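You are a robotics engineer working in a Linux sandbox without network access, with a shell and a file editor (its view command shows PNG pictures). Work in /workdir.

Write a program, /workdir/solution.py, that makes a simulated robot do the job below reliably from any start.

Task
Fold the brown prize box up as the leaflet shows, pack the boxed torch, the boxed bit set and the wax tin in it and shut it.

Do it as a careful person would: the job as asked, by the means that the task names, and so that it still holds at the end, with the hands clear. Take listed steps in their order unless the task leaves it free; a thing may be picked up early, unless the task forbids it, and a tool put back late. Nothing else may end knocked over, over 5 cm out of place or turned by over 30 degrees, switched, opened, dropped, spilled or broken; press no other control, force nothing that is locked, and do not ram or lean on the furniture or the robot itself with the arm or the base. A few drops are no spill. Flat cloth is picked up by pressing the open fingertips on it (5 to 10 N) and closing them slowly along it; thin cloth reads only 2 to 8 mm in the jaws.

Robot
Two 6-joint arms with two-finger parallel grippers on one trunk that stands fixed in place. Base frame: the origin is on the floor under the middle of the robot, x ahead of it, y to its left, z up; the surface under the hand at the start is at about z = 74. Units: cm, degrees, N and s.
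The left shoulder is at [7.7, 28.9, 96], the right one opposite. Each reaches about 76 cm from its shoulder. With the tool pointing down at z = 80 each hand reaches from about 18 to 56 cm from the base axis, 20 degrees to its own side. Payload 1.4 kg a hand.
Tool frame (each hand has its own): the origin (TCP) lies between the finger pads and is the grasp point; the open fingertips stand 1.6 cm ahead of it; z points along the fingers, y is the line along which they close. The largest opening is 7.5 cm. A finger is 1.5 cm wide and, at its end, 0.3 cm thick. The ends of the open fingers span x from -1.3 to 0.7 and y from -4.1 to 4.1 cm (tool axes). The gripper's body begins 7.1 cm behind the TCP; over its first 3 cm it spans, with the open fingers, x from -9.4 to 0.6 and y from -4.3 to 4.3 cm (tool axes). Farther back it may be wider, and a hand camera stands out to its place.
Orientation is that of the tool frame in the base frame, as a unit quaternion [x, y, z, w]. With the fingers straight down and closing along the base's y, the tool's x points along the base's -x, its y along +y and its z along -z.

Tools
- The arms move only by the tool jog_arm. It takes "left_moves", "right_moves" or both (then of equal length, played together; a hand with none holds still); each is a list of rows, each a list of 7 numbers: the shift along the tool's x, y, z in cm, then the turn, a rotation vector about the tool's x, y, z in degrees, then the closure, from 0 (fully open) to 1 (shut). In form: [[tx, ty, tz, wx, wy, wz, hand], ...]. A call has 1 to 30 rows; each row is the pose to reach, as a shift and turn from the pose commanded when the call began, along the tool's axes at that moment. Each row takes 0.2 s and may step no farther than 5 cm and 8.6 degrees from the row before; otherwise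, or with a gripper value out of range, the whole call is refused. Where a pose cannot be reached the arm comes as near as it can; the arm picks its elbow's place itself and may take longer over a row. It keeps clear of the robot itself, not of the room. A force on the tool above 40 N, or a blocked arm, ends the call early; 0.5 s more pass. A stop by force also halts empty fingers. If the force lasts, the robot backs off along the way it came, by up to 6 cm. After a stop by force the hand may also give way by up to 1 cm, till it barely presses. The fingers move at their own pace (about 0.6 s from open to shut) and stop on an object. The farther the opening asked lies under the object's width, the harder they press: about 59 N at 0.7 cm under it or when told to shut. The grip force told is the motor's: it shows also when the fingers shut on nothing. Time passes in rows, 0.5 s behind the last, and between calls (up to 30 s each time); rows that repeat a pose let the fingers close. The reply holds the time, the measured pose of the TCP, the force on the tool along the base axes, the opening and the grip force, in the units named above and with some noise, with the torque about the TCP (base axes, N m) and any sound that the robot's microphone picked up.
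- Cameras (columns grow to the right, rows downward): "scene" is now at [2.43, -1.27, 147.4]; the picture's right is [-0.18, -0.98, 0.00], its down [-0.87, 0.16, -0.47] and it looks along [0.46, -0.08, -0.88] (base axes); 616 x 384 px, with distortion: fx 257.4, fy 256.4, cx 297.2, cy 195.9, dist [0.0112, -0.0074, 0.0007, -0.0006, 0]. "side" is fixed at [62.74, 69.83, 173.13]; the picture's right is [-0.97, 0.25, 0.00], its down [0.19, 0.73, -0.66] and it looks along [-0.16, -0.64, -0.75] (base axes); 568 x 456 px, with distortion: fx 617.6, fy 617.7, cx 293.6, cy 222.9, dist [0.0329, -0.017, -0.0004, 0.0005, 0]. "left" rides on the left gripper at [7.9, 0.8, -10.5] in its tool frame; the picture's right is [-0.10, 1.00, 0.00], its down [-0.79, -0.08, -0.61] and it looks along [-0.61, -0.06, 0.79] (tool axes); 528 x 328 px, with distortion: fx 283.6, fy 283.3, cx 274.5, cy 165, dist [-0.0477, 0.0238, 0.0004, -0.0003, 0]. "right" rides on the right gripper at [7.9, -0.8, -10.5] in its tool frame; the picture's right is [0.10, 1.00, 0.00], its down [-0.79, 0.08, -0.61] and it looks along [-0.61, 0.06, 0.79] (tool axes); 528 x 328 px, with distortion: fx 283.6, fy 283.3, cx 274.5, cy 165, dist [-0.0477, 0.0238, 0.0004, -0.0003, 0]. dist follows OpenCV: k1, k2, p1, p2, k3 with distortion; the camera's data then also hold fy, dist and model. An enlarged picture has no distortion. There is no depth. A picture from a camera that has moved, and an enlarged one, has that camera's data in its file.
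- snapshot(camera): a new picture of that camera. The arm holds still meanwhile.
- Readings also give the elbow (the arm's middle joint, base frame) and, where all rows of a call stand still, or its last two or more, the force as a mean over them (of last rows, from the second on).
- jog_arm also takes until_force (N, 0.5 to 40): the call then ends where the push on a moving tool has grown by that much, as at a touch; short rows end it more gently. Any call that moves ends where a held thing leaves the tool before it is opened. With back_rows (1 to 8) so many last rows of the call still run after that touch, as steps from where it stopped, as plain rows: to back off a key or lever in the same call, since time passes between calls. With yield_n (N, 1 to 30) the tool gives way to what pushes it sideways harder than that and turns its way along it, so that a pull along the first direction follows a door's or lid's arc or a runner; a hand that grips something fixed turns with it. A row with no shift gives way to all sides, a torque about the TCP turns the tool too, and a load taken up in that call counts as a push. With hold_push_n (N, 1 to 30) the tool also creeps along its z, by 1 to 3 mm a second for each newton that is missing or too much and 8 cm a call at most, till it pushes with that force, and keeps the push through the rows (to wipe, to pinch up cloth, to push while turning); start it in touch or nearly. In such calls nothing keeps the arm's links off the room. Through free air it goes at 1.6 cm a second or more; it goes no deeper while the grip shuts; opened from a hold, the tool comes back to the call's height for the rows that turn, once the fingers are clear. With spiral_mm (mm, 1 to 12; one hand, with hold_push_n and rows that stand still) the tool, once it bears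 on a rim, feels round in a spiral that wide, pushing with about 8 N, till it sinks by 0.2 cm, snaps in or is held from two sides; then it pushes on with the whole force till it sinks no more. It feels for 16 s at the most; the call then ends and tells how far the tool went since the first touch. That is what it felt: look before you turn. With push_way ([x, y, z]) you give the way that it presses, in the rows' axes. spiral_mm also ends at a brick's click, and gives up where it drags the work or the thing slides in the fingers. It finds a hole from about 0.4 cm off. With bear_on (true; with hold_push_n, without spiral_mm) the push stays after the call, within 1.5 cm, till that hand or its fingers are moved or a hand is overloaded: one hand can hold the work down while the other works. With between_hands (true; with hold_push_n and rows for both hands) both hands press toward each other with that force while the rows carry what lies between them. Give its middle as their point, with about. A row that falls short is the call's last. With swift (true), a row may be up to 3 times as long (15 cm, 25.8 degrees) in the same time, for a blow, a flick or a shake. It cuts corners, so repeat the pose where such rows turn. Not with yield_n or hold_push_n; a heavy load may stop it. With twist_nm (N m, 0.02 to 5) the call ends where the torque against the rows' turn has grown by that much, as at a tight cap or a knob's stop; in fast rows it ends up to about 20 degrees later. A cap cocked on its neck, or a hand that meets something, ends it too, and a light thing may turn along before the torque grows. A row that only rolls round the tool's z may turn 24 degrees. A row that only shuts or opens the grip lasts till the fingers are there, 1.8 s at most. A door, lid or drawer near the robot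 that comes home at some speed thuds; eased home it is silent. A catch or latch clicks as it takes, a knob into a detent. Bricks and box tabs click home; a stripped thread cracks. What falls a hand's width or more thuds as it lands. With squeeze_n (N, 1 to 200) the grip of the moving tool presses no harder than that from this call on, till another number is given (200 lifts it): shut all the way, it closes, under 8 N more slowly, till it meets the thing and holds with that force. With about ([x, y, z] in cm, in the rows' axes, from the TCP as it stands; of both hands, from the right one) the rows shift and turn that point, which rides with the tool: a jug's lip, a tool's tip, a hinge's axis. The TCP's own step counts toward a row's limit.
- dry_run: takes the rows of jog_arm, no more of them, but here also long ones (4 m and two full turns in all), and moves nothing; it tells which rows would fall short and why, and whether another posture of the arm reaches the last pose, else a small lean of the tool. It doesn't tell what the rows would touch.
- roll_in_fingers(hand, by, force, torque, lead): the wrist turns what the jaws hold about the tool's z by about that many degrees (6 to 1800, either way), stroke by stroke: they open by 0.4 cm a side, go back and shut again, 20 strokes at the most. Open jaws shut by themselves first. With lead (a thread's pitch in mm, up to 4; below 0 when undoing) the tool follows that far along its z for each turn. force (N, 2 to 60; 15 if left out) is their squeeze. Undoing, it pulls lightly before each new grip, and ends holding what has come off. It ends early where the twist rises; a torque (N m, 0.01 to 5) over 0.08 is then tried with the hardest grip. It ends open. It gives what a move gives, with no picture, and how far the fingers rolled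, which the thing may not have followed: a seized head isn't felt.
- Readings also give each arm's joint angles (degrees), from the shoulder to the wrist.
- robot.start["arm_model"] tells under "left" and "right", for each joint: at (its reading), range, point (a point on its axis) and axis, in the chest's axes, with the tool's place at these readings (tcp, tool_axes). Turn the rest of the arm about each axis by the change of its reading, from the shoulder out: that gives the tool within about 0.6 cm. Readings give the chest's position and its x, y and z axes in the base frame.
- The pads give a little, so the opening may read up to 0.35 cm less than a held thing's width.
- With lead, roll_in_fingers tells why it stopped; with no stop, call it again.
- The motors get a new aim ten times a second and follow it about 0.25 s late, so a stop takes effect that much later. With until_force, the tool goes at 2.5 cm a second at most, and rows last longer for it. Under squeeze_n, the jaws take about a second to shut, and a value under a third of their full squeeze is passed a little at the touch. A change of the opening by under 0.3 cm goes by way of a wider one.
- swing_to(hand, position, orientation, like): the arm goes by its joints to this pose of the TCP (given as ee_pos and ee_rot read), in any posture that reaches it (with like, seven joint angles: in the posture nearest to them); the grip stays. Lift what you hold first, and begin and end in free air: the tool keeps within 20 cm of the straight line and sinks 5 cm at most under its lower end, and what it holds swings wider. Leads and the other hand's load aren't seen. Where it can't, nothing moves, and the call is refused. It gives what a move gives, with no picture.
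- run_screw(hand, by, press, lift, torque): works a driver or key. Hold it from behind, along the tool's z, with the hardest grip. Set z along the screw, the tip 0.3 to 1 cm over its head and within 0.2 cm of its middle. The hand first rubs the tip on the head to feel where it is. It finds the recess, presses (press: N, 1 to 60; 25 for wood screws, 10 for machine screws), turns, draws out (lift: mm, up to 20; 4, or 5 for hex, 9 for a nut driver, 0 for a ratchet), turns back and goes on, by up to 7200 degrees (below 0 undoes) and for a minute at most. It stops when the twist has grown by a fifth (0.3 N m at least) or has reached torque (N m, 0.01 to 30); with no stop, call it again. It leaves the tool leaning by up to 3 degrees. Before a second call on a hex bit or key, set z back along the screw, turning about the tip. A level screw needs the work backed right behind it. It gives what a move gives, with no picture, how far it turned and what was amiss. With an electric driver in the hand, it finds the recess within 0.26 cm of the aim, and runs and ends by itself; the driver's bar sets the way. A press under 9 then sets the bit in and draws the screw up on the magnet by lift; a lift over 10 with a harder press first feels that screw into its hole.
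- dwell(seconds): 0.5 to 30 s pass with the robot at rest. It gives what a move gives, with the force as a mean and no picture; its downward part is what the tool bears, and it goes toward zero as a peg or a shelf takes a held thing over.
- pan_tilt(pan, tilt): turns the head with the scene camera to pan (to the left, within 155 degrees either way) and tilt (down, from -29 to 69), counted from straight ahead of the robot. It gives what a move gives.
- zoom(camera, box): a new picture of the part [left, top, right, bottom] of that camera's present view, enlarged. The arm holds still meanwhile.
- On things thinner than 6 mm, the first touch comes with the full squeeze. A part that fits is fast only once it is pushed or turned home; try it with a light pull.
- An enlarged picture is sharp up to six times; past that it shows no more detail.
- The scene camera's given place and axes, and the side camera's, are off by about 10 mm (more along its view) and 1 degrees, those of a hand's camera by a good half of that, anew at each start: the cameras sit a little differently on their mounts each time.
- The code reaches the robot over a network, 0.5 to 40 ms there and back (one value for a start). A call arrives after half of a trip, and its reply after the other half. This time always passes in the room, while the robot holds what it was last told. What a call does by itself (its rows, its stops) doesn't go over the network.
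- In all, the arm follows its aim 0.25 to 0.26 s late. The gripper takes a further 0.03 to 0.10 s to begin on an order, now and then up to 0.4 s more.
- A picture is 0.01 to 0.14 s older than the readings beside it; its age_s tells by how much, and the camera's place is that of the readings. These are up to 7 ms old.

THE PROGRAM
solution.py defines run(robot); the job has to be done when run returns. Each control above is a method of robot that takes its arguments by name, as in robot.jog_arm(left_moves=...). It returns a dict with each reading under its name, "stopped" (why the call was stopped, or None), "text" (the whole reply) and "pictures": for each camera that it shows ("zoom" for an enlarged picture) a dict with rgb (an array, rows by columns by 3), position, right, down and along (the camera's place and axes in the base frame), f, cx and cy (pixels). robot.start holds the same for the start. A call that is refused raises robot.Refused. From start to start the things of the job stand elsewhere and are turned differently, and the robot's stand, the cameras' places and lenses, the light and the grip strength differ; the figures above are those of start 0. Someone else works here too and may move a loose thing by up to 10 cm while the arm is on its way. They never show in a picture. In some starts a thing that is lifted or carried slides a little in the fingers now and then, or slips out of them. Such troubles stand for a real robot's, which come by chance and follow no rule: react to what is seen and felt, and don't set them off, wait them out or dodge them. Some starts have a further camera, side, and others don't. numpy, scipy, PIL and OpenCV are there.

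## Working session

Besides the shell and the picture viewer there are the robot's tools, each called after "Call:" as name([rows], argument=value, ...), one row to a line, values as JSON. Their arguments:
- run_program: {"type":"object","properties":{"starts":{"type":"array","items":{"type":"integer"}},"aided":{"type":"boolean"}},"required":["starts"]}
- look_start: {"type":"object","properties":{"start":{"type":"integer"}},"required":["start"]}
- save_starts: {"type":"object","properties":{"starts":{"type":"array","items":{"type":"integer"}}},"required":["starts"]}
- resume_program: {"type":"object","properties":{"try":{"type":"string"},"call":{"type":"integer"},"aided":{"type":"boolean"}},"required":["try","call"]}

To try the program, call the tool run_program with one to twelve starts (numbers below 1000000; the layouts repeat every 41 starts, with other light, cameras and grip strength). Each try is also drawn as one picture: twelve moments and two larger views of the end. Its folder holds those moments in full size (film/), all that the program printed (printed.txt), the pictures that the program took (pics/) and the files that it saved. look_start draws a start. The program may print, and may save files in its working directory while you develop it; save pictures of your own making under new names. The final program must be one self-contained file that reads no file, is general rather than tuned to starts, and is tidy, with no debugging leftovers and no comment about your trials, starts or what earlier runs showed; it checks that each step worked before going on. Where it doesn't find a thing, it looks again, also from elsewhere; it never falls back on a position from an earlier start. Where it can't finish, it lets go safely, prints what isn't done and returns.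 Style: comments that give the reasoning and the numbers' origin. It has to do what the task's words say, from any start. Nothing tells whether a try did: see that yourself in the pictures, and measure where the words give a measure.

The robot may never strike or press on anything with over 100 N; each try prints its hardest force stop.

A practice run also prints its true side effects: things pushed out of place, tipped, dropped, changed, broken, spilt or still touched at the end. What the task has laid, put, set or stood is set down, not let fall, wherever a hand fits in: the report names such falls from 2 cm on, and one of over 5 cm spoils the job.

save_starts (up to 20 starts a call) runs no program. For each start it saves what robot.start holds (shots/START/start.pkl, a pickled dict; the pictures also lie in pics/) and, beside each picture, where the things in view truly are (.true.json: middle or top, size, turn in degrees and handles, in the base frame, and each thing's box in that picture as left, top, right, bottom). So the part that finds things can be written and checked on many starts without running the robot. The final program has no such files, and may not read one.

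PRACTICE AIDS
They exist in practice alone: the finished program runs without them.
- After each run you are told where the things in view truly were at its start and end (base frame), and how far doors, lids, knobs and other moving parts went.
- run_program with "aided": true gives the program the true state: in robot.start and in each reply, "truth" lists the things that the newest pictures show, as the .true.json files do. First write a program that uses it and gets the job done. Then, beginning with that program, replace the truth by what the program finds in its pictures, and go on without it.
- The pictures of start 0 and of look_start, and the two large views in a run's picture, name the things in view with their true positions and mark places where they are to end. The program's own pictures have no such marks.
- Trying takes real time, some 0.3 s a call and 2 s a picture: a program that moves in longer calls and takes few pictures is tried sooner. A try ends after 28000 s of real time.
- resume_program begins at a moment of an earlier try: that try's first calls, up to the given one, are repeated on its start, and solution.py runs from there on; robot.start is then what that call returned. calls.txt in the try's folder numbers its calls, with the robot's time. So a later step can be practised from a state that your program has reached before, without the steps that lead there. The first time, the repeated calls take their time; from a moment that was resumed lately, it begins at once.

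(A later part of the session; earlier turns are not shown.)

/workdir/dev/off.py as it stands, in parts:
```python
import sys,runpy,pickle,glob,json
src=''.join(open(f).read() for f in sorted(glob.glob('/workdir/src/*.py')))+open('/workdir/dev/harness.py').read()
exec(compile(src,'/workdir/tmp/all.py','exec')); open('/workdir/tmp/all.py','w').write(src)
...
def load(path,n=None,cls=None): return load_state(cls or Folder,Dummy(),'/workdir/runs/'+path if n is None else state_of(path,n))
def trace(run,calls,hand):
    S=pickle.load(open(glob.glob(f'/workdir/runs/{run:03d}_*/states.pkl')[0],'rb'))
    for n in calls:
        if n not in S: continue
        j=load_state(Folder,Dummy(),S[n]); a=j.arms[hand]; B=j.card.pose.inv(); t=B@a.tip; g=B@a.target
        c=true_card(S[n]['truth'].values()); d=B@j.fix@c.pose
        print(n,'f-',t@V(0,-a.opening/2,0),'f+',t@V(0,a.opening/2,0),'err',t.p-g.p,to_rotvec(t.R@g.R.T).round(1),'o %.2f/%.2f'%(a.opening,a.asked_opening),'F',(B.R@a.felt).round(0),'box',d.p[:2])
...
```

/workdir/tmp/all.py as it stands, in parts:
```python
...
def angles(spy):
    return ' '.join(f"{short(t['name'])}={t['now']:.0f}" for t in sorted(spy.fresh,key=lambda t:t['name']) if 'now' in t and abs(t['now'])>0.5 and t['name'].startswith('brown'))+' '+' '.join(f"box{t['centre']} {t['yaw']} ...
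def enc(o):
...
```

```bash
cd /workdir; cat > tmp/a1.py <<'E'
import sys;sys.path.insert(0,'/workdir/dev')
from off import *
for f in sorted(glob.glob('runs/031*/view*'))[:6]:
    d=pickle.load(open(f,'rb')); print(d['n'],d['cam'],len(d['fresh']),[t['name'].replace('brown prize box','') for t in d['fresh']])
trace(31,range(69,81),'right')
trace(31,range(83,94),'right')
trace(31,range(140,146),'right')
E
python tmp/a1.py; sed -n 58,100p runs/031*/calls.txt | tr '\n' ';'
```

```text
59 left 16 ['', 'boxed torch', ' inside', 'boxed bit set', 'wax tin', 'steel ball', 'steel ball', 'thumb nut', 'steel ball', ' right lid wing', 'teal cell', 'steel ball', 'thumb nut', 'teal cell', ' lid', ' right back ear']
61 scene 16 ['', 'boxed torch', ' inside', 'boxed bit set', 'wax tin', 'thumb nut', 'thumb nut', 'steel ball', 'steel ball', 'steel ball', 'steel ball', ' right lid wing', 'teal cell', 'teal cell', ' lid flap', ' right back ear']
66 left 16 ['', 'boxed torch', ' inside', 'boxed bit set', 'wax tin', ' lid', ' right side', ' right lid wing', ' front wall', ' lid flap', ' right front ear', ' back wall', ' wall top', ' left lid wing', ' inner wall', ' right back ear']
68 scene 16 ['', 'boxed torch', ' inside', 'boxed bit set', 'wax tin', 'thumb nut', 'thumb nut', 'steel ball', 'steel ball', 'steel ball', 'steel ball', ' right lid wing', 'teal cell', 'teal cell', ' lid flap', ' right back ear']
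80 right 16 ['', 'boxed torch', ' inside', 'boxed bit set', 'wax tin', ' right side', ' right front ear', ' right back ear', ' front wall', ' back wall', ' wall top', ' inner wall', ' left side', ' right lid wing', ' lid', ' left front ear']
82 scene 16 ['', 'boxed torch', ' inside', 'boxed bit set', 'wax tin', 'thumb nut', 'thumb nut', 'steel ball', 'steel ball', 'steel ball', 'steel ball', ' right lid wing', 'teal cell', 'teal cell', ' lid flap', ' right back ear']
69 f- [-5.73 -0.12  5.79] f+ [-13.21  -0.08   5.4 ] err [-0.08 -0.1  -0.16] [-0.2  0.  -0.3] o 7.49/7.50 F [-0.  0. -2.] box [0.   0.12]
70 f- [-5.75 -0.16  0.84] f+ [-13.23  -0.14   0.42] err [-0.1  -0.15 -0.1 ] [-0.   0.1 -0.2] o 7.49/7.50 F [0. 0. 0.] box [0.   0.12]
71 f- [-5.82 -0.18  0.83] f+ [-13.3   -0.16   0.4 ] err [-0.17 -0.17 -0.12] [-0.4  0.  -0.1] o 7.49/7.50 F [-0.  0.  3.] box [0.   0.12]
72 f- [-5.72  0.1   0.87] f+ [-13.19   0.05   0.44] err [-0.06  0.07 -0.08] [-0.1  0.   0.4] o 7.49/7.50 F [-0. -0. -0.] box [0.   0.12]
73 f- [-6.09  0.37 -0.04] f+ [-13.14   0.31  -0.28] err [-0.45  0.34  0.09] [0.6 1.3 0.5] o 7.06/7.05 F [ -0.  -1. -26.] box [0.   0.12]
74 f- [-6.18  0.3  -0.05] f+ [-12.96   0.25  -0.27] err [-0.55  0.28  0.08] [0.3 1.4 0.5] o 6.78/3.21 F [  0.  -1. -27.] box [-0.09  0.12]
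75 f- [-6.17  0.24 -0.09] f+ [-12.95   0.19  -0.09] err [-0.53  0.22  0.02] [0.1 1.  0.4] o 6.78/3.21 F [ -3.  -1. -28.] box [-0.09  0.12]
76 f- [-6.07  0.28 -0.08] f+ [-12.75   0.25   0.67] err [-0.49  0.26  0.01] [-0.2  0.4  0.3] o 6.72/3.21 F [ -3.  -1. -26.] box [-0.08  0.12]
77 f- [-6.19  0.48 -0.03] f+ [-11.09   0.41   0.99] err [ 0.2   0.44 -0.14] [ 0.7 -0.3  0.7] o 5.01/3.21 F [ -3.  -0. -23.] box [-0.24  0.18]
78 f- [-6.22  0.45 -0.03] f+ [-9.35  0.4   0.95] err [ 0.15  0.42 -0.24] [ 0.7 -0.5  0.6] o 3.28/3.21 F [ -2.  -0. -19.] box [-0.44  0.14]
79 f- [-5.55  0.18  6.07] f+ [-12.93   0.14   7.34] err [0.1  0.16 0.11] [ 0.2 -0.2  0.3] o 7.49/7.50 F [1. 0. 4.] box [-0.41  0.1 ]
80 f- [-5.55  0.18  6.07] f+ [-12.93   0.14   7.34] err [0.1  0.16 0.11] [ 0.2 -0.2  0.3] o 7.49/7.50 F [1. 0. 4.] box [-0.41  0.1 ]
83 f- [-5.69  0.14  6.19] f+ [-13.17   0.16   5.78] err [-0.03  0.15  0.23] [ 0.1 -0.1 -0.1] o 7.49/7.50 F [ 0. -0. -4.] box [-0.01  0.  ]
84 f- [-5.55  0.1   1.03] f+ [-13.03   0.09   0.59] err [0.1  0.09 0.07] [-0.1 -0.   0. ] o 7.49/7.50 F [ 0. -0. -2.] box [-0.01  0.  ]
85 f- [-6.12  0.17 -0.06] f+ [-13.18   0.12  -0.29] err [-0.48  0.14  0.08] [-0.1  1.4  0.4] o 7.07/7.05 F [  0.  -1. -26.] box [-0.01  0.  ]
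86 f- [-6.22  0.15 -0.06] f+ [-12.92   0.1   -0.28] err [-0.55  0.12  0.07] [-0.1  1.4  0.5] o 6.70/3.21 F [  0.  -1. -26.] box [-0.11  0.  ]
87 f- [-6.27  0.13 -0.08] f+ [-12.94   0.08  -0.07] err [-0.61  0.1   0.03] [-0.2  1.1  0.5] o 6.67/3.21 F [ -3.  -1. -28.] box [-0.11  0.  ]
88 f- [-6.13  0.19 -0.06] f+ [-12.68   0.14   0.68] err [-0.54  0.16  0.02] [-0.5  0.5  0.5] o 6.59/3.21 F [ -3.  -1. -26.] box [-0.11  0.  ]
89 f- [-6.02  0.21 -0.05] f+ [-12.32   0.17   1.35] err [-0.4   0.19  0.03] [-0.1  0.6  0.4] o 6.45/3.21 F [ -3.  -0. -23.] box [-0.12 -0.  ]
90 f- [-5.96  0.21 -0.04] f+ [-11.89   0.19   1.97] err [-0.3   0.2   0.05] [-0.3  0.7  0.3] o 6.26/3.21 F [ -2.  -0. -22.] box [-0.12  0.01]
91 f- [-5.99  0.22 -0.02] f+ [-11.44   0.21   2.44] err [-0.3   0.21  0.03] [-0.   0.3  0.1] o 5.98/3.21 F [ -1.   0. -18.] box [-0.11  0.  ]
92 f- [-5.99  0.22 -0.01] f+ [-11.43   0.21   2.44] err [-0.3   0.21  0.03] [-0.   0.3  0.1] o 5.97/3.21 F [ -1.   0. -18.] box [-0.11  0.  ]
93 f- [-5.69  0.1   6.05] f+ [-13.04   0.13   7.34] err [-0.03  0.11  0.09] [ 0.1 -0.  -0.2] o 7.46/7.50 F [1. 0. 5.] box [-0.22  0.02]
140 f- [-13.91 -29.67  26.74] f+ [-10.91 -22.82  26.4 ] err [ 0.31 -0.14  0.71] [-0.7 -1.7  0.2] o 7.49/7.50 F [-1. -0.  0.] box [0.03 0.02]
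141 f- [-5.75  0.01  6.03] f+ [-13.23   0.01   5.63] err [-0.1   0.01  0.08] [ 0.1 -0.1  0. ] o 7.49/7.50 F [-0.  0. -1.] box [0.03 0.02]
142 f- [-5.7   0.05  1.06] f+ [-13.17   0.04   0.62] err [-0.04  0.04  0.11] [ 0.  -0.1  0.1] o 7.49/7.50 F [ 0. -0. -1.] box [0.03 0.02]
143 f- [-6.18  0.11 -0.04] f+ [-13.24   0.11  -0.28] err [-0.54  0.11  0.09] [0.  1.4 0.1] o 7.07/7.05 F [  0.  -1. -26.] box [0.03 0.01]
144 f- [-6.51  0.11 -0.04] f+ [-12.66   0.09  -0.26] err [-0.57  0.1   0.1 ] [-0.1  1.2  0.2] o 6.16/3.21 F [  0.  -1. -26.] box [-0.25  0.04]
145 f- [-6.29 -0.15  0.36] f+ [-11.35  -0.19   0.23] err [-0.1  -0.17  0.4 ] [-1.4 -0.5  0.4] o 5.06/3.21 F [ -2.  -1. -32.] box [-0.05 -0.08]
58 114.3 s dwell;59 114.4 s snapshot;60 115.7 s jog_arm;61 115.8 s zoom;62 122.4 s jog_arm;63 124.5 s jog_arm;64 125.8 s jog_arm;65 127.6 s jog_arm;66 127.6 s snapshot;67 133.6 s jog_arm;68 133.6 s zoom;69 137.6 s jog_arm;70 138.7 s jog_arm;71 139.4 s jog_arm;72 140.2 s jog_arm;73 142.9 s jog_arm;74 143.8 s jog_arm;75 144.8 s jog_arm;76 146.1 s jog_arm;77 148.0 s jog_arm;78 149.4 s jog_arm;79 152.3 s jog_arm;80 152.3 s snapshot;81 156.5 s jog_arm;82 156.5 s zoom;83 160.5 s jog_arm;84 161.6 s jog_arm;85 164.3 s jog_arm;86 165.3 s jog_arm;87 166.2 s jog_arm;88 167.5 s jog_arm;89 169.2 s jog_arm;90 170.9 s jog_arm;91 172.5 s jog_arm;92 177.0 s dwell;93 180.0 s jog_arm;94 180.0 s snapshot;95 184.1 s jog_arm;96 184.2 s zoom;97 188.2 s jog_arm;98 189.4 s jog_arm;99 192.1 s jog_arm;100 193.0 s jog_arm;
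```

```bash
cd /workdir; for r in 022 023 024 025 026 027 028 029; do echo "--- $r"; head -c 900 runs/${r}_start16/printed.txt; done; grep -n "def lift_stroke" -A32 runs/029_start16/solution.py
```

```text
--- 022
(110, 15):56.5/4.5 rel:52.2/7.4 RS=52 box[46.4, -12.3, 74.1] 175.0 0
(130, 15):90.6/3.7 rel:52.6/7.5 RS=53 box[46.6, -12.3, 74.1] 175.0 0
(150, 0):101.5/2.9 rel:55.3/7.4 RS=55 box[46.6, -12.3, 74.2] 175.0 0
(150, 15):101.5/3.0 rel:58.6/7.4 RS=59 box[46.6, -12.3, 74.2] 175.0 0
(175, 0):94.3/2.4 rel:59.0/7.4 RS=59 box[46.7, -12.3, 74.2] 175.0 0
(175, 15):97.1/2.4 [159]  l[-30.15  50.5   25.13]o7.5F[0 0 0] r[-7.32 -0.08  0.33]o2.4F[2 3 7] RS=97 box[46.7, -12.3, 74.1] 175.0 0
rel:60.0/7.4 RS=60 box[46.7, -12.4, 74.2] 175.0 0
== checkpoint h call 161 t 542.9
--- 023
refind [ 0.07  0.05 -0.24] 99
sq: th0.2 w6.74 lam-0.6 A[-6.37  0.   -0.13] F[ -3.4  -0.7 -27.2] [-2. -1. 24.] [40.0, -11.9, 74.1]
7: th1.0 w3.95 lam6.3 A[-6.53  0.21 -0.05] F[ -3.9  -0.1 -23.9] [ 3.  3. 22.] [39.7, -11.8, 74.1]
14: th1.0 w1.60 lam13.7 A[-6.54  0.22 -0.04] F[ -1.9   0.  -21.8] [ 0. -0. 21.] [39.5, -11.8, 74.1]
held: th1.0 w1.44 lam15.7 A[-6.51  0.22 -0.08] F[ -0.2  -1.5 -24.3] [-2.  2. 24.] [39.5, -11.8, 74.1]
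reseat: th1.0 w7.23 lam1.0 A[-7.   -0.   -0.17] F[ -2.5  -0.3 -23.1] [ 2.  1. 22.] [39.5, -11.8, 74.1]
sq: th0.8 w6.70 lam-0.0 A[-6.97  0.08 -0.12] F[ -2.8  -0.3 -22.8] [ 1.  0. 21.] [39.4, -11.7, 74.1]
12: th0.4 w4.67 lam12.7 A[-6.76  0.27 -0.05] F[ -3.1  -0.3 -22.7] [-4. -2. 23.] [39.3, -11.7, 74.1]
22: th0.4 w2.11 lam22.4 A[-6.84  0.34 -0.03] F[ -1.4  -0.  -20.9] [-4.  0. 20.] [39.2, -11.6, 74.1]
held: th0.4 w1.74 lam24.4 A[-6.86  0.32 -0.09] F[  0.4  -1.4 -22.7]--- 024
refind [ 0.07  0.04 -0.23] 99
press: th0.1 w7.09 lam-1.8 A[-6.28 -0.06 -0.07] F[ -0.1  -1.2 -25.5] [-3. -1. 26.] [40.1, -11.9, 74.1]
sq: th-0.0 w6.61 lam-1.9 A[-6.43 -0.06 -0.06] F[ -0.3  -1.  -25.5] [-1.  0. 22.] [39.9, -11.9, 74.1]
shift: th3.2 w6.59 lam0.2 A[-6.46 -0.06 -0.08] F[ -3.2  -1.1 -27.1] [-5. -0. 25.] [39.9, -11.9, 74.1]
7: th17.3 w6.50 lam8.4 A[-6.34 -0.02 -0.06] F[ -3.1  -0.6 -24.7] [-6. -1. 24.] [39.9, -11.9, 74.1]
14: th29.0 w6.29 lam15.4 A[-6.29 -0.01 -0.04] F[ -2.8  -0.4 -24. ] [-4.  0. 22.] [39.9, -11.9, 74.1]
held: th29.0 w6.27 lam15.5 A[-6.3   0.   -0.04] F[ -2.8  -0.3 -24. ] [-3. -0. 24.] [39.9, -11.9, 74.1]
reseat: th13.0 w7.14 lam-0.4 A[-6.57 -0.19 -0.04] F[  0.   -0.3 -24.6] [ 2.  2. 19.] [39.9, -11.9, 74.1]
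sq: th13.1 w6.19 lam-2.0 A[-6.85 -0.18 -0.06] F[ -0.4   0.1 -21.8] [-1. -1. 19.] [39.8, -11.9, 74.1]
shift: th18.8 w6.11 lam1.5 A[-6.92 -0.08 -0.08] F[ -2.6--- 025
refind [ 0.07  0.05 -0.24] 99
press: th0.1 w6.99 lam-1.7 A[-6.28 -0.06 -0.07] F[ -0.3  -0.9 -24.3] [-3. -2. 24.] [40.1, -11.9, 74.1]
sq: th0.0 w6.54 lam-1.9 A[-6.44 -0.05 -0.07] F[ -0.3  -1.  -24.7] [-2. -1. 25.] [40.0, -11.9, 74.1]
14: th4.9 w4.34 lam13.9 A[-6.46  0.06 -0.05] F[ -3.1   0.4 -21.7] [-4. -2. 22.] [39.8, -11.8, 74.1]
held: th4.9 w1.50 lam13.8 A[-6.75  0.19 -0.02] F[ -2.   -0.6 -22.8] [-1. -0. 22.] [39.5, -11.8, 74.1]
reseat: th4.9 w7.18 lam-0.2 A[-6.78 -0.09 -0.07] F[  0.1  -0.4 -22.8] [-0.  3. 23.] [39.5, -11.8, 74.1]
sq: th3.7 w6.45 lam-1.9 A[-6.93 -0.05 -0.07] F[ -0.1  -0.5 -23.1] [-3. -1. 21.] [39.5, -11.8, 74.1]
22: th42.5 w5.92 lam23.8 A[-6.79  0.15 -0.05] F[ -1.3  -0.2 -20.7] [-7. -1. 26.] [39.5, -11.8, 74.1]
held: th17.7 w1.39 lam22.3 A[-7.6   0.48 -0.03] F[ -2.   -0.2 -20.3] [ 2.  0. 20.] [39.2, -11.5, 74.1]
reseat: th17.7 w7.18 lam1.5 A[-7.62  0.18 -0.03] F[  1.2 --- 026
hold [ 0.19 -5.3  -0.07] err [-0.81 -0.3  -0.47] 0.0 F [  0.3   0.3 -23.5] RS=52 box[44.4, -12.1, 74.1] 177.0 0
[142]  l[-13.07   4.09   2.27]o0.0F[ 1 -1  2] r[ 0.24 -5.38 -0.07]o0.0F[ 0  0 24] RS=52 box[44.4, -12.1, 74.1] 177.0 0
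(-12, 2.3): th51.9 tip[-12.1    4.07   2.26] F[ 0.3 -0.2 -1.6] [-6.  6.  2.] [44.4, -12.1, 74.1] 177.0
(-11, 2.5): th52.0 tip[-11.65   4.08   2.3 ] F[ 0.7  0.4 -0.4] [-5.  4.  1.] [44.4, -12.1, 74.1] 177.0
(-10, 2.8): th59.2 tip[-11.2    4.14   2.56] F[ 2.  -0.2 -1.5] [-7.  3.  3.] [44.4, -12.1, 74.1] 177.0
(-9, 3): th69.0 tip[-10.56   4.2    2.9 ] F[ 3.1 -1.  -3.4] [-6.  4.  4.] [44.4, -12.1, 74.1] 177.0
(-8, 3.1): th84.5 tip[-9.53  4.19  3.16] F[ 3.4 -1.5 -4.5] [-4. -0.  4.] [44.4, -12.1, 74.1] 177.0
(-7, 3.1): th96.5 tip[-8.74  4.09  2.85] F[ 3.1 -0.6 -2.6] [-8.  5.  2.] [44.4, -12.1, 74.1] 177.0
(-6, 3): th101.7 tip[-8.45  4.05  2.53] F[ 3.9 -0.3 -2.1] [-11--- 027
refind [0.07 0.01 0.06] 109
sq: th0 w5.73 l-1 A1.9 | 14: th32 w5.39 l15 A2.4 | held: th23 w2.99 l19 A-0.1 | reseat: th12 w6.21 l4 A-0.5 | 
sq: th11 w3.66 l1 A-0.6 | 20: th38 w2.98 l26 A-0.0 | held: th38 w2.98 l26 A0.0 | reseat: th16 w6.21 l4 A-0.5 | 
sq: th16 w4.85 l2 A-0.6 | 12: th30 w3.01 l18 A-0.1 | 20: th38 w2.98 l26 A0.0 | 27: th46 w2.98 l33 A0.1 | held: th46 w2.98 l33 A0.1 | 15: th46 w2.98 l33 A0.1 | 20: th46 w2.96 l33 A0.1 | held: th46 w2.96 l33 A0.1 | rel: th24 w7.01 l-0 A2.8 | RLW=24 box[40.3, -11.9, 74.2] -177.0 0
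refind [ 0.25 -0.02  0.52] 58
sq: th0 w6.21 l-3 A3.0 | 14: th31 w5.65 l14 A2.8 | held: th23 w2.98 l18 A0.1 | reseat: th10 w6.22 l3 A0.3 | 
sq: th8 w4.21 l-1 A0.3 | 20: th32 w2.98 l26 A0.3 | held: th32 w2.98 l26 A0.5 | reseat: th14 w6.26 l2 A0.7 | 
sq: th13 w4.54 l-1 A0.6 | 12: th28 w2.99 l17 A0.6 | 20: th36 w2.98 l25 A0.6 | 27: th43 w2.96 l31 A0.7 | held: th43 w2.94 l--- 028
sq:0/6.6 4:12/6.5 8:19/6.5 12:26/6.3 held:26/6.3 [70] (38.9,-12.1,4.1) ns=8
sq:8/6.8 7:24/6.6 13:35/6.4 20:46/5.9 held:46/5.9 [81] (38.8,-12.2,4.1) ns=21
sq:21/6.6 9:44/6.1 17:59/5.6 26:68/4.5 held:56/3.4 [92] (40.5,-12.4,2.5) ns=32
sq:32/6.7 9:73/5.0 17:107/3.1 26:116/2.9 held:116/2.9 [104] (40.3,-12.3,2.7) ns=68
sq:85/3.1 9:99/3.1 17:105/3.1 26:112/3.0 held:112/3.0 [116] (40.3,-12.4,2.7) ns=68
sq:81/3.1 9:95/3.1 17:102/3.0 26:109/3.0 held:109/3.0 [128] (40.5,-12.5,2.7) ns=68
sq:82/3.0 9:96/3.0 17:104/3.0 26:110/2.9 held:110/2.9 [140] (40.6,-12.5,2.6) ns=68
sq:72/3.9 9:97/3.0 17:105/3.0 26:111/3.0 held:111/3.0 [152] (40.7,-12.5,2.5) ns=68
Traceback (most recent call last):
--- 029
sq:0/6.6 5:13/6.6 9:21/6.5 14:28/6.4 held:29/6.4 [70] (38.9,-12.1,4.2) ns=11
sq:11/6.5 7:28/6.2 14:40/6.0 22:52/5.7 held:52/5.7 [81] (38.7,-12.1,4.2) ns=26
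sq:26/6.4 9:48/5.8 18:66/5.2 27:86/4.2 held:111/2.5 [93] (38.7,-12.2,4.1) ns=63
held:54/4.7 [98] (39.9,-12.3,3.0) ns=54
held:50/4.5 [103] (41.3,-12.4,2.1) ns=50
held:52/4.6 [108] (42.3,-12.5,0.5) ns=52
end call 108 t 217.6 cpu 1
Traceback (most recent call last):
  File "solution.py", line 1093, in run
    try: script(robot)
         ~~~~~~^^^^^^^
  File "solution.py", line 1149, in script
    job.raise_flap('near side',(0,-4,4),131,66); mark(job,'a')
    ~~~~~~~~~~~~~~^^^^^^^^^^^^^^^^^^^^^^^^^^^^^
  File "solution.py", l
```

```bash
cd /workdir; for r in 017 018 019 020 021 023 024 025 027; do echo "--- $r"; sed -n '/^def true_box/,$p' runs/${r}_start16/solution.py | grep -n "squeeze\|stroke(\|for .* in" | cut -c1-220 | head -9; done;  for r in 018 019 020 021; do echo "--- $r"; cut -c1-90 runs/${r}_start16/printed.txt | head -22; done
```

```text
--- 017
--- 018
--- 019
--- 020
15:    job.move('right',stop(B(-9.5,0,4,-90),7),stop(B(-9.5,0,0.3,-90),7,V(0,0,-10)),speed=5,squeeze_n=200)
16:    for wait in (0,0,0,5,30,30):
21:    for t,wait in ((110,0),(110,30),(130,0),(150,0),(175,0),(175,30)):
23:        job.move('right',*[R(b) for b in np.linspace(75,t,10)],speed=3)
27:        job.move('right',*[R(b) for b in np.linspace(t,75,6)],R(75,0.3,0),R(75,5,0),speed=5); s('rel'); print(angles(robot)); track()
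--- 021
15:    job.move('right',stop(B(-9.5,0,4,-90),7),stop(B(-9.5,0,0.3,-90),7,V(0,0,-10)),speed=5,squeeze_n=200)
16:    for wait in (8,):
21:    for t,wait in ((110,15),(130,15),(150,0),(150,15),(175,0),(175,15)):
23:        job.move('right',*[R(b) for b in np.linspace(75,t,10)],speed=3)
27:        job.move('right',*[R(b) for b in np.linspace(t,75,6)],O(0,8),O(0.3),O(5),speed=5); s('rel'); print(angles(robot)); track()
--- 023
6:    for a in job.arms.values(): a.push=np.zeros(6)
19:    for lams in ((7,14),(12,22),(12,20,27,32)):
21:        job.move('right',*[P(-2.3,a.opening,N,1.5)]*2,squeeze_n=15); s('sq')
22:        for lam in lams:
--- 024
6:    for a in job.arms.values(): a.push=np.zeros(6)
19:    for lams in ((7,14),(12,22),(12,20,27,32)):
21:        job.move('right',*[P(-3.3,a.opening,N,1.5,b=.4)]*2,squeeze_n=15); s('sq'); job.move('right',P(-1,a.opening,N,1.5),speed=0.3); s('shift')
22:        for lam in lams:
--- 025
6:    for a in job.arms.values(): a.push=np.zeros(6)
19:    for S,lams in ((13,(14,)),(7,(22,)),(7,(12,20,27))):
21:        job.move('right',*[P(-3.3,a.opening,N,1.5,b=.4)]*2,squeeze_n=S); s('sq'); job.move('right',P(-1,a.opening,N,1.5),speed=0.3)
22:        for lam in lams:
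27:            for S in (10,14,20):
28:                job.move('right',*[P(lam,a.opening-0.3,N,1.5)]*5,squeeze_n=S); s(S)
--- 027
6:    for a in job.arms.values(): a.push=np.zeros(6); a.errors[8]+=0.15
21:        for S,lams in ((18,(14,)),(12,(20,)),(12,(12,20,last))):
23:            job.move('right',*[P(-3.3,a.opening-0.3,N,1.5,b=.4)]*2,squeeze_n=S); s('sq'); job.move('right',P(-1,a.opening,N,1.5),speed=1)
24:            for lam in lams:
29:                for S in (15,20):
30:                    job.move('right',*[P(lam,a.opening-0.3,N,1.5)]*5,squeeze_n=S); s(S)
--- 018
sq:0.1/6.30/-1.8/-2.5 15:15.4/6.22/7.5/-3.0 25:25.0/6.11/13.5/-2.6 35:12.1/4.69/20.5/-2.0 
open:12.1/7.44/37.9/2.0 rel:12.1/7.50/-0.0/0.2 10s:12.1/7.50/-0.0/0.3 
== checkpoint a55 call 74 t 152.6
sq:12.1/6.43/-1.7/-2.7 45:44.7/5.68/18.1/-2.2 60:53.4/4.67/28.1/-0.7 75:50.9/3.68/38.4/1.5
open:24.1/7.42/42.1/3.4 rel:24.1/7.49/0.2/0.3 10s:24.1/7.49/0.1/0.3 
== checkpoint a75 call 87 t 183.5
sq:23.9/4.75/-2.5/-2.5 75:58.6/3.62/28.1/-0.1 90:66.3/3.41/37.2/1.9 [95]  l[-16.24  53.23 
open:31.0/7.42/41.8/2.6 rel:31.0/7.49/0.1/0.3 10s:31.0/7.49/0.3/0.4 
== checkpoint a90 call 99 t 212.9
sq:80.8/0.46/-6.0/-4.0 90:115.5/0.27/27.8/-0.4 100:119.9/0.29/33.0/0.7 [107]  l[-16.25  53
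open:62.7/7.39/40.8/2.3 rel:62.7/7.46/-0.1/0.1 10s:62.7/7.46/-0.1/0.1 
== checkpoint a100 call 111 t 243.2
--- 019
shut:35.0/3.66/1.2 RS=35 box[42.1, -11.8, 74.1] 180.0 0
hold0:36.2/3.30/1.3 open:31.4/7.50/1.0 
hold0:31.4/5.38/-0.2 open:31.5/7.47/-0.3 
hold0:31.4/5.38/-0.1 open:31.5/7.46/-0.3 
hold30:85.9/5.38/-0.1 open:49.6/7.49/0.2 
hold [ 3.41  3.17 -0.1 ] err [-0.59  0.17 -0.5 ] 0.0 F [  0.8  -1.1 -17.7] RS=50 box[43.3,
== checkpoint h call 115 t 274.9
50:49.6/0.02/0.2 70:49.6/0.02/-0.5 90:51.3/0.02/0.2 110:53.8/0.02/1.7 130:50.4/0.00/3.9 15
165:27.5/0.00/0.0   >>[124] right hand out of reach, approached as far as the arm can: row
178:27.5/0.00/0.0 [125]  l[ 3.41  3.14 -0.1 ]o0.0F[ 2 -3 16] r[-10.99  -4.38   1.59]o0.0F[
  >>[126] right hand out of reach, approached as far as the arm can: row 1 (row 1: the arm
150:27.5/0.00/0.0   >>[127] right hand out of reach, approached as far as the arm can: row
130:27.6/0.00/0.0   >>[128] right hand out of reach, approached as far as the arm can: row
110:27.6/0.00/0.0   >>[129] right hand out of reach, approached as far as the arm can: row
90:27.6/0.00/0.0 70:37.1/0.00/-0.8 RS=37 box[43.4, -11.9, 74.1] 179.0 0
--- 020
hold0:86.8/0.3 open:42.4/7.5 
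hold0:88.2/0.3 open:44.5/7.5 
hold0:88.7/0.3 open:46.1/7.5 
hold5:89.9/0.2 open:51.5/7.5 
hold30:89.9/0.2 open:52.1/7.5 
hold30:90.2/0.2 open:52.2/7.5 
(110, 0):52.2/4.5 rel:52.2/5.7 RS=52 box[46.1, -12.5, 74.1] 175.0 0
(110, 30):52.1/4.4 rel:52.1/5.6 RS=52 box[45.8, -12.4, 74.1] 175.0 0
(130, 0):52.1/3.7 rel:52.1/5.7 RS=52 box[45.5, -12.3, 74.2] 176.0 0
(150, 0):52.0/2.9 rel:52.0/5.7 RS=52 box[45.1, -12.2, 74.2] 176.0 0
(175, 0):52.0/2.4 rel:52.0/5.6 RS=52 box[44.7, -12.2, 74.1] 177.0 0
(175, 30):51.9/2.4 [135]  l[-26.4   51.45  25.11]o7.5F[1 0 0] r[-5.75  0.08  0.25]o2.4F[2 
rel:51.9/5.7 RS=52 box[44.4, -12.1, 74.1] 177.0 0
== checkpoint h call 137 t 420.9
--- 021
  >>[101] stopped in row 3 (right hand): the force on the tool passed its limit at 40 N (t
hold8:31.5/3.2 open:31.4/7.5 
(110, 15):23.4/4.4 rel:23.4/7.5 FW=1 RS=23 box[43.2, -11.9, 74.1] 178.0 0
(130, 15):23.4/3.7 rel:23.4/7.5 RS=23 box[42.8, -11.9, 74.1] 179.0 0
(150, 0):23.4/2.9 rel:23.4/7.5 RS=23 box[42.4, -11.8, 74.1] 180.0 0
(150, 15):23.4/2.9 rel:23.4/7.4 RS=23 box[41.8, -11.7, 74.1] -179.0 0
(175, 0):23.4/2.5 rel:23.4/7.4 RS=23 box[41.4, -11.6, 74.2] -179.0 0
(175, 15):23.4/2.4 [125]  l[-19.45  52.36  25.12]o7.5F[-1  0  0] r[-6.8  -0.07  0.26]o2.4F
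rel:24.6/7.4 RS=25 box[41.2, -11.6, 74.2] -178.0 0
== checkpoint h call 127 t 347.3
```

```bash
cd /workdir; for r in 012 013 014 015 016 017; do echo "--- $r"; sed -n '/^def script/,$p' runs/${r}_start16/solution.py | cut -c1-170 | head -16;  cut -c1-150 runs/${r}_start16/printed.txt | head -9; done
```

```text
--- 012
hold [3.2  3.74 0.36] [-2  3  7]  box[40.3, -12.1, 74.1] -178.0 0
[84]  l[3.2  3.74 0.36]o0.0F[-2  3  7] r[-14.09  -3.18   2.55]o0.0F[ 3  1 -3]  box[40.3, -12.1, 74.1] -178.0 0
z0.2 [-14.1   -3.21   0.14] [1 1 2]  box[40.3, -12.1, 74.1] -178.0 0
z-0.1 [-14.06  -3.21  -0.09] [-3 -3  8]  box[40.3, -12.2, 74.1] -178.0 0
z-0.4 [-14.02  -3.26  -0.11] [-3  0 12]  box[40.3, -12.2, 74.1] -178.0 0
x-13.2 [-13.99  -3.23  -0.12] [-11   0  15]  box[40.3, -12.2, 74.1] -178.0 0
x-12.8 [-13.95  -3.3   -0.13] [-14   1  16]  box[40.3, -12.2, 74.1] -178.0 0
x-12.4 [-13.92  -3.32  -0.14] [-17   2  22]  box[40.3, -12.2, 74.1] -178.0 0
x-12.0 [-13.88  -3.34  -0.16] [-18   3  23]  box[40.3, -12.2, 74.1] -178.0 0
--- 013
hold [3.33 3.6  0.36] err [ 0.33 -0.4   1.56] 0.0 [-2  2  8]  box[40.4, -12.2, 74.1] -178.0 0
[84]  l[3.33 3.6  0.36]o0.0F[-2  2  8] r[-14.09  -3.18   2.55]o0.0F[ 3  1 -3]  box[40.4, -12.2, 74.1] -178.0 0
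  >>[85] right hand out of reach, approached as far as the arm can: row 3 (row 3: the arm would meet the other arm; short by 1.3 cm and 4.0 degrees)
refind [ 0.32 -0.42 -0.46] 84
  >>[87] right hand out of reach, approached as far as the arm can: row 1 (row 1: the arm would meet the other arm; short by 1.6 cm and 2.0 degrees)
hover [-11.55  -2.71   5.3 ] err [-0.04  0.04  0.02] 4.99 [-3 -2  0]  box[40.4, -12.2, 74.1] -178.0 0
  >>[88] right hand out of reach, approached as far as the arm can: row 1 (row 1: the arm would meet the other arm; short by 0.7 cm and 1.0 degrees)
down [-11.55  -2.7    5.3 ] err [-0.04  0.04  0.02] 4.99 [-4 -2  0]  box[40.4, -12.2, 74.1] -178.0 0
  >>[90] right hand out of reach, approached as far as the arm can: row 1 (row 1: the arm would meet the other arm; short by 0.7 cm and 1.0 degrees)
--- 014
refind [ 0.07 -0.04 -0.06] 94
hover [-9.36  0.12  0.98] err [0.08 0.12 0.09] 7.5 [ 3  2 -2]  box[40.1, -11.9, 74.1] -177.0 0
down [-9.53 -0.08 -0.01] err [-0.08 -0.08  0.1 ] 7.5 [0 1 2]  box[40.1, -11.9, 74.1] -177.0 0
close [-9.46 -0.01 -0.04] err [-0.01 -0.01  0.07] 6.51 [2 0 0]  box[40.1, -11.9, 74.1] -177.0 0
a8 [-9.48  0.15  0.25] err [0.01 0.15 0.08] 6.3 [-4 -1  2]  box[40.1, -11.9, 74.1] -177.0 0
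a16 [-9.44  0.22  0.6 ] err [0.06 0.22 0.15] 6.11 [-4 -2  1]  box[40.1, -11.9, 74.1] -177.0 0
[71]  l[-8.35 45.9  23.38]o7.5F[2 1 1] r[-9.44  0.22  0.6 ]o6.1F[-4 -2  1]  box[40.1, -11.9, 74.1] -177.0 0
a30 [-9.36  0.11  1.09] err [0.07 0.11 0.19] 5.71 [-5 -2  2]  box[40.1, -11.9, 74.1] -177.0 0
a45 [-9.34  0.17  1.57] err [-0.11  0.17  0.25] 5.3 [-5 -2  2]  box[40.1, -12.0, 74.1] -177.0 0
--- 015
refind [ 0.06 -0.11 -0.16] 102
hover [-9.5  -0.2   0.85] err [-0.15 -0.2  -0.05] 7.5 [-1  0  3]  box[40.1, -11.9, 74.1] -177.0 0
down [-9.44 -0.12 -0.06] err [-0.09 -0.13  0.64] 7.49 [-1  0  8]  box[40.1, -11.9, 74.1] -177.0 0
close [-9.47 -0.05 -0.03] err [ 0.17 -0.05  0.6 ] 6.06 [-4 -3  6]  box[40.3, -11.9, 74.1] -178.0 0
a8 [-9.43  0.05  0.25] err [0.29 0.05 0.59] 5.84 [-5 -1  5]  box[40.3, -11.9, 74.1] -178.0 0
a16 [-9.42  0.04  0.52] err [0.35 0.04 0.59] 5.63 [-4 -1  5]  box[40.2, -11.9, 74.1] -178.0 0
a30 [-9.41  0.09  1.1 ] err [0.34 0.09 0.71] 5.22 [-4 -1  5]  box[40.1, -11.9, 74.1] -177.0 0
a45 [-9.23  0.13  1.54] err [0.39 0.13 0.74] 4.67 [-7 -2  5]  box[40.0, -11.9, 74.1] -177.0 0
rel [-9.02  0.03  6.89] err [-0.02  0.03 -0.11] 4.67 [ 5  3 -1]  box[40.0, -11.9, 74.1] -177.0 0
--- 016
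refind [ 0.07  0.07 -0.23] 105
hover [-9.42 -0.05  0.9 ] err [-0.12 -0.05  0.05] 7.5 F [ 0.1  0.1 -3.3]  box[40.1, -11.9, 74.1] -177.0 0
down [-9.53 -0.01  0.06] err [-0.24 -0.01 -0.09] 7.5 F [-0.4 -0.1 -6. ]  box[40.1, -11.9, 74.1] -177.0 0
close [-9.47 -0.05  0.08] err [-0.17 -0.05 -0.07] 6.85 F [-0.1  0.  -3.9]  box[40.0, -11.9, 74.1] -177.0 0
press [-9.63 -0.04 -0.1 ] err [-0.33 -0.05 -0.28] 6.85 F [ -2.6  -0.4 -19. ] RS=1 box[40.0, -11.9, 74.1] -177.0 0
squeeze [-9.65 -0.02 -0.08] err [-0.36 -0.02 -0.26] 6.66 F [ -2.6  -0.4 -19. ] RS=1 box[40.0, -11.9, 74.1] -177.0 0
a3 [-9.66 -0.04  0.03] err [-0.37 -0.04 -0.25] 6.66 F [ -2.4  -0.7 -20.5] RS=4 box[40.0, -11.9, 74.1] -177.0 0
a6 [-9.64 -0.04  0.1 ] err [-0.35 -0.04 -0.29] 6.64 F [ -2.6  -0.7 -19.4] RS=6 box[40.0, -11.9, 74.1] -177.0 0
a16 [-8.57  0.21  0.25] err [ 0.64  0.2  -0.48] 3.38 F [ -3.2   0.2 -16.8]  box[39.4, -11.8, 74.1] -177.0 0
--- 017
refind [ 0.07  0.09 -0.26] 100
(18, 10):0.3/6.48/-1.8 3:3.0/6.46/-0.2 3:3.0/6.46/-0.2 3:3.0/6.46/-0.2 3:3.0/6.46/-0.2 5:4.9/6.46/1.0 7:7.1/6.45/2.2 9:8.2/6.43/3.1 12:11.1/6.42/4.8 1
refind [-0.01 -0.02 -0.18] 99
(18, 10):0.0/6.66/-1.8 15:13.3/6.59/6.1 
refind [-0.09  0.02  0.07] 98
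(28, 20):0.1/6.75/-1.3 3:3.1/6.74/0.2 6:6.0/6.72/1.9 9:8.8/6.70/3.5 12:11.9/6.69/5.2 15:14.6/6.66/6.8 
refind [-0.16 -0.01  0.14] 101
(10, 5):0.4/6.53/-2.0 3:3.4/6.53/-0.1 6:6.0/6.51/1.4 9:8.6/6.50/3.1 12:0.1/4.88/4.9 
refind [-0.34  0.04  0.53] 104
```

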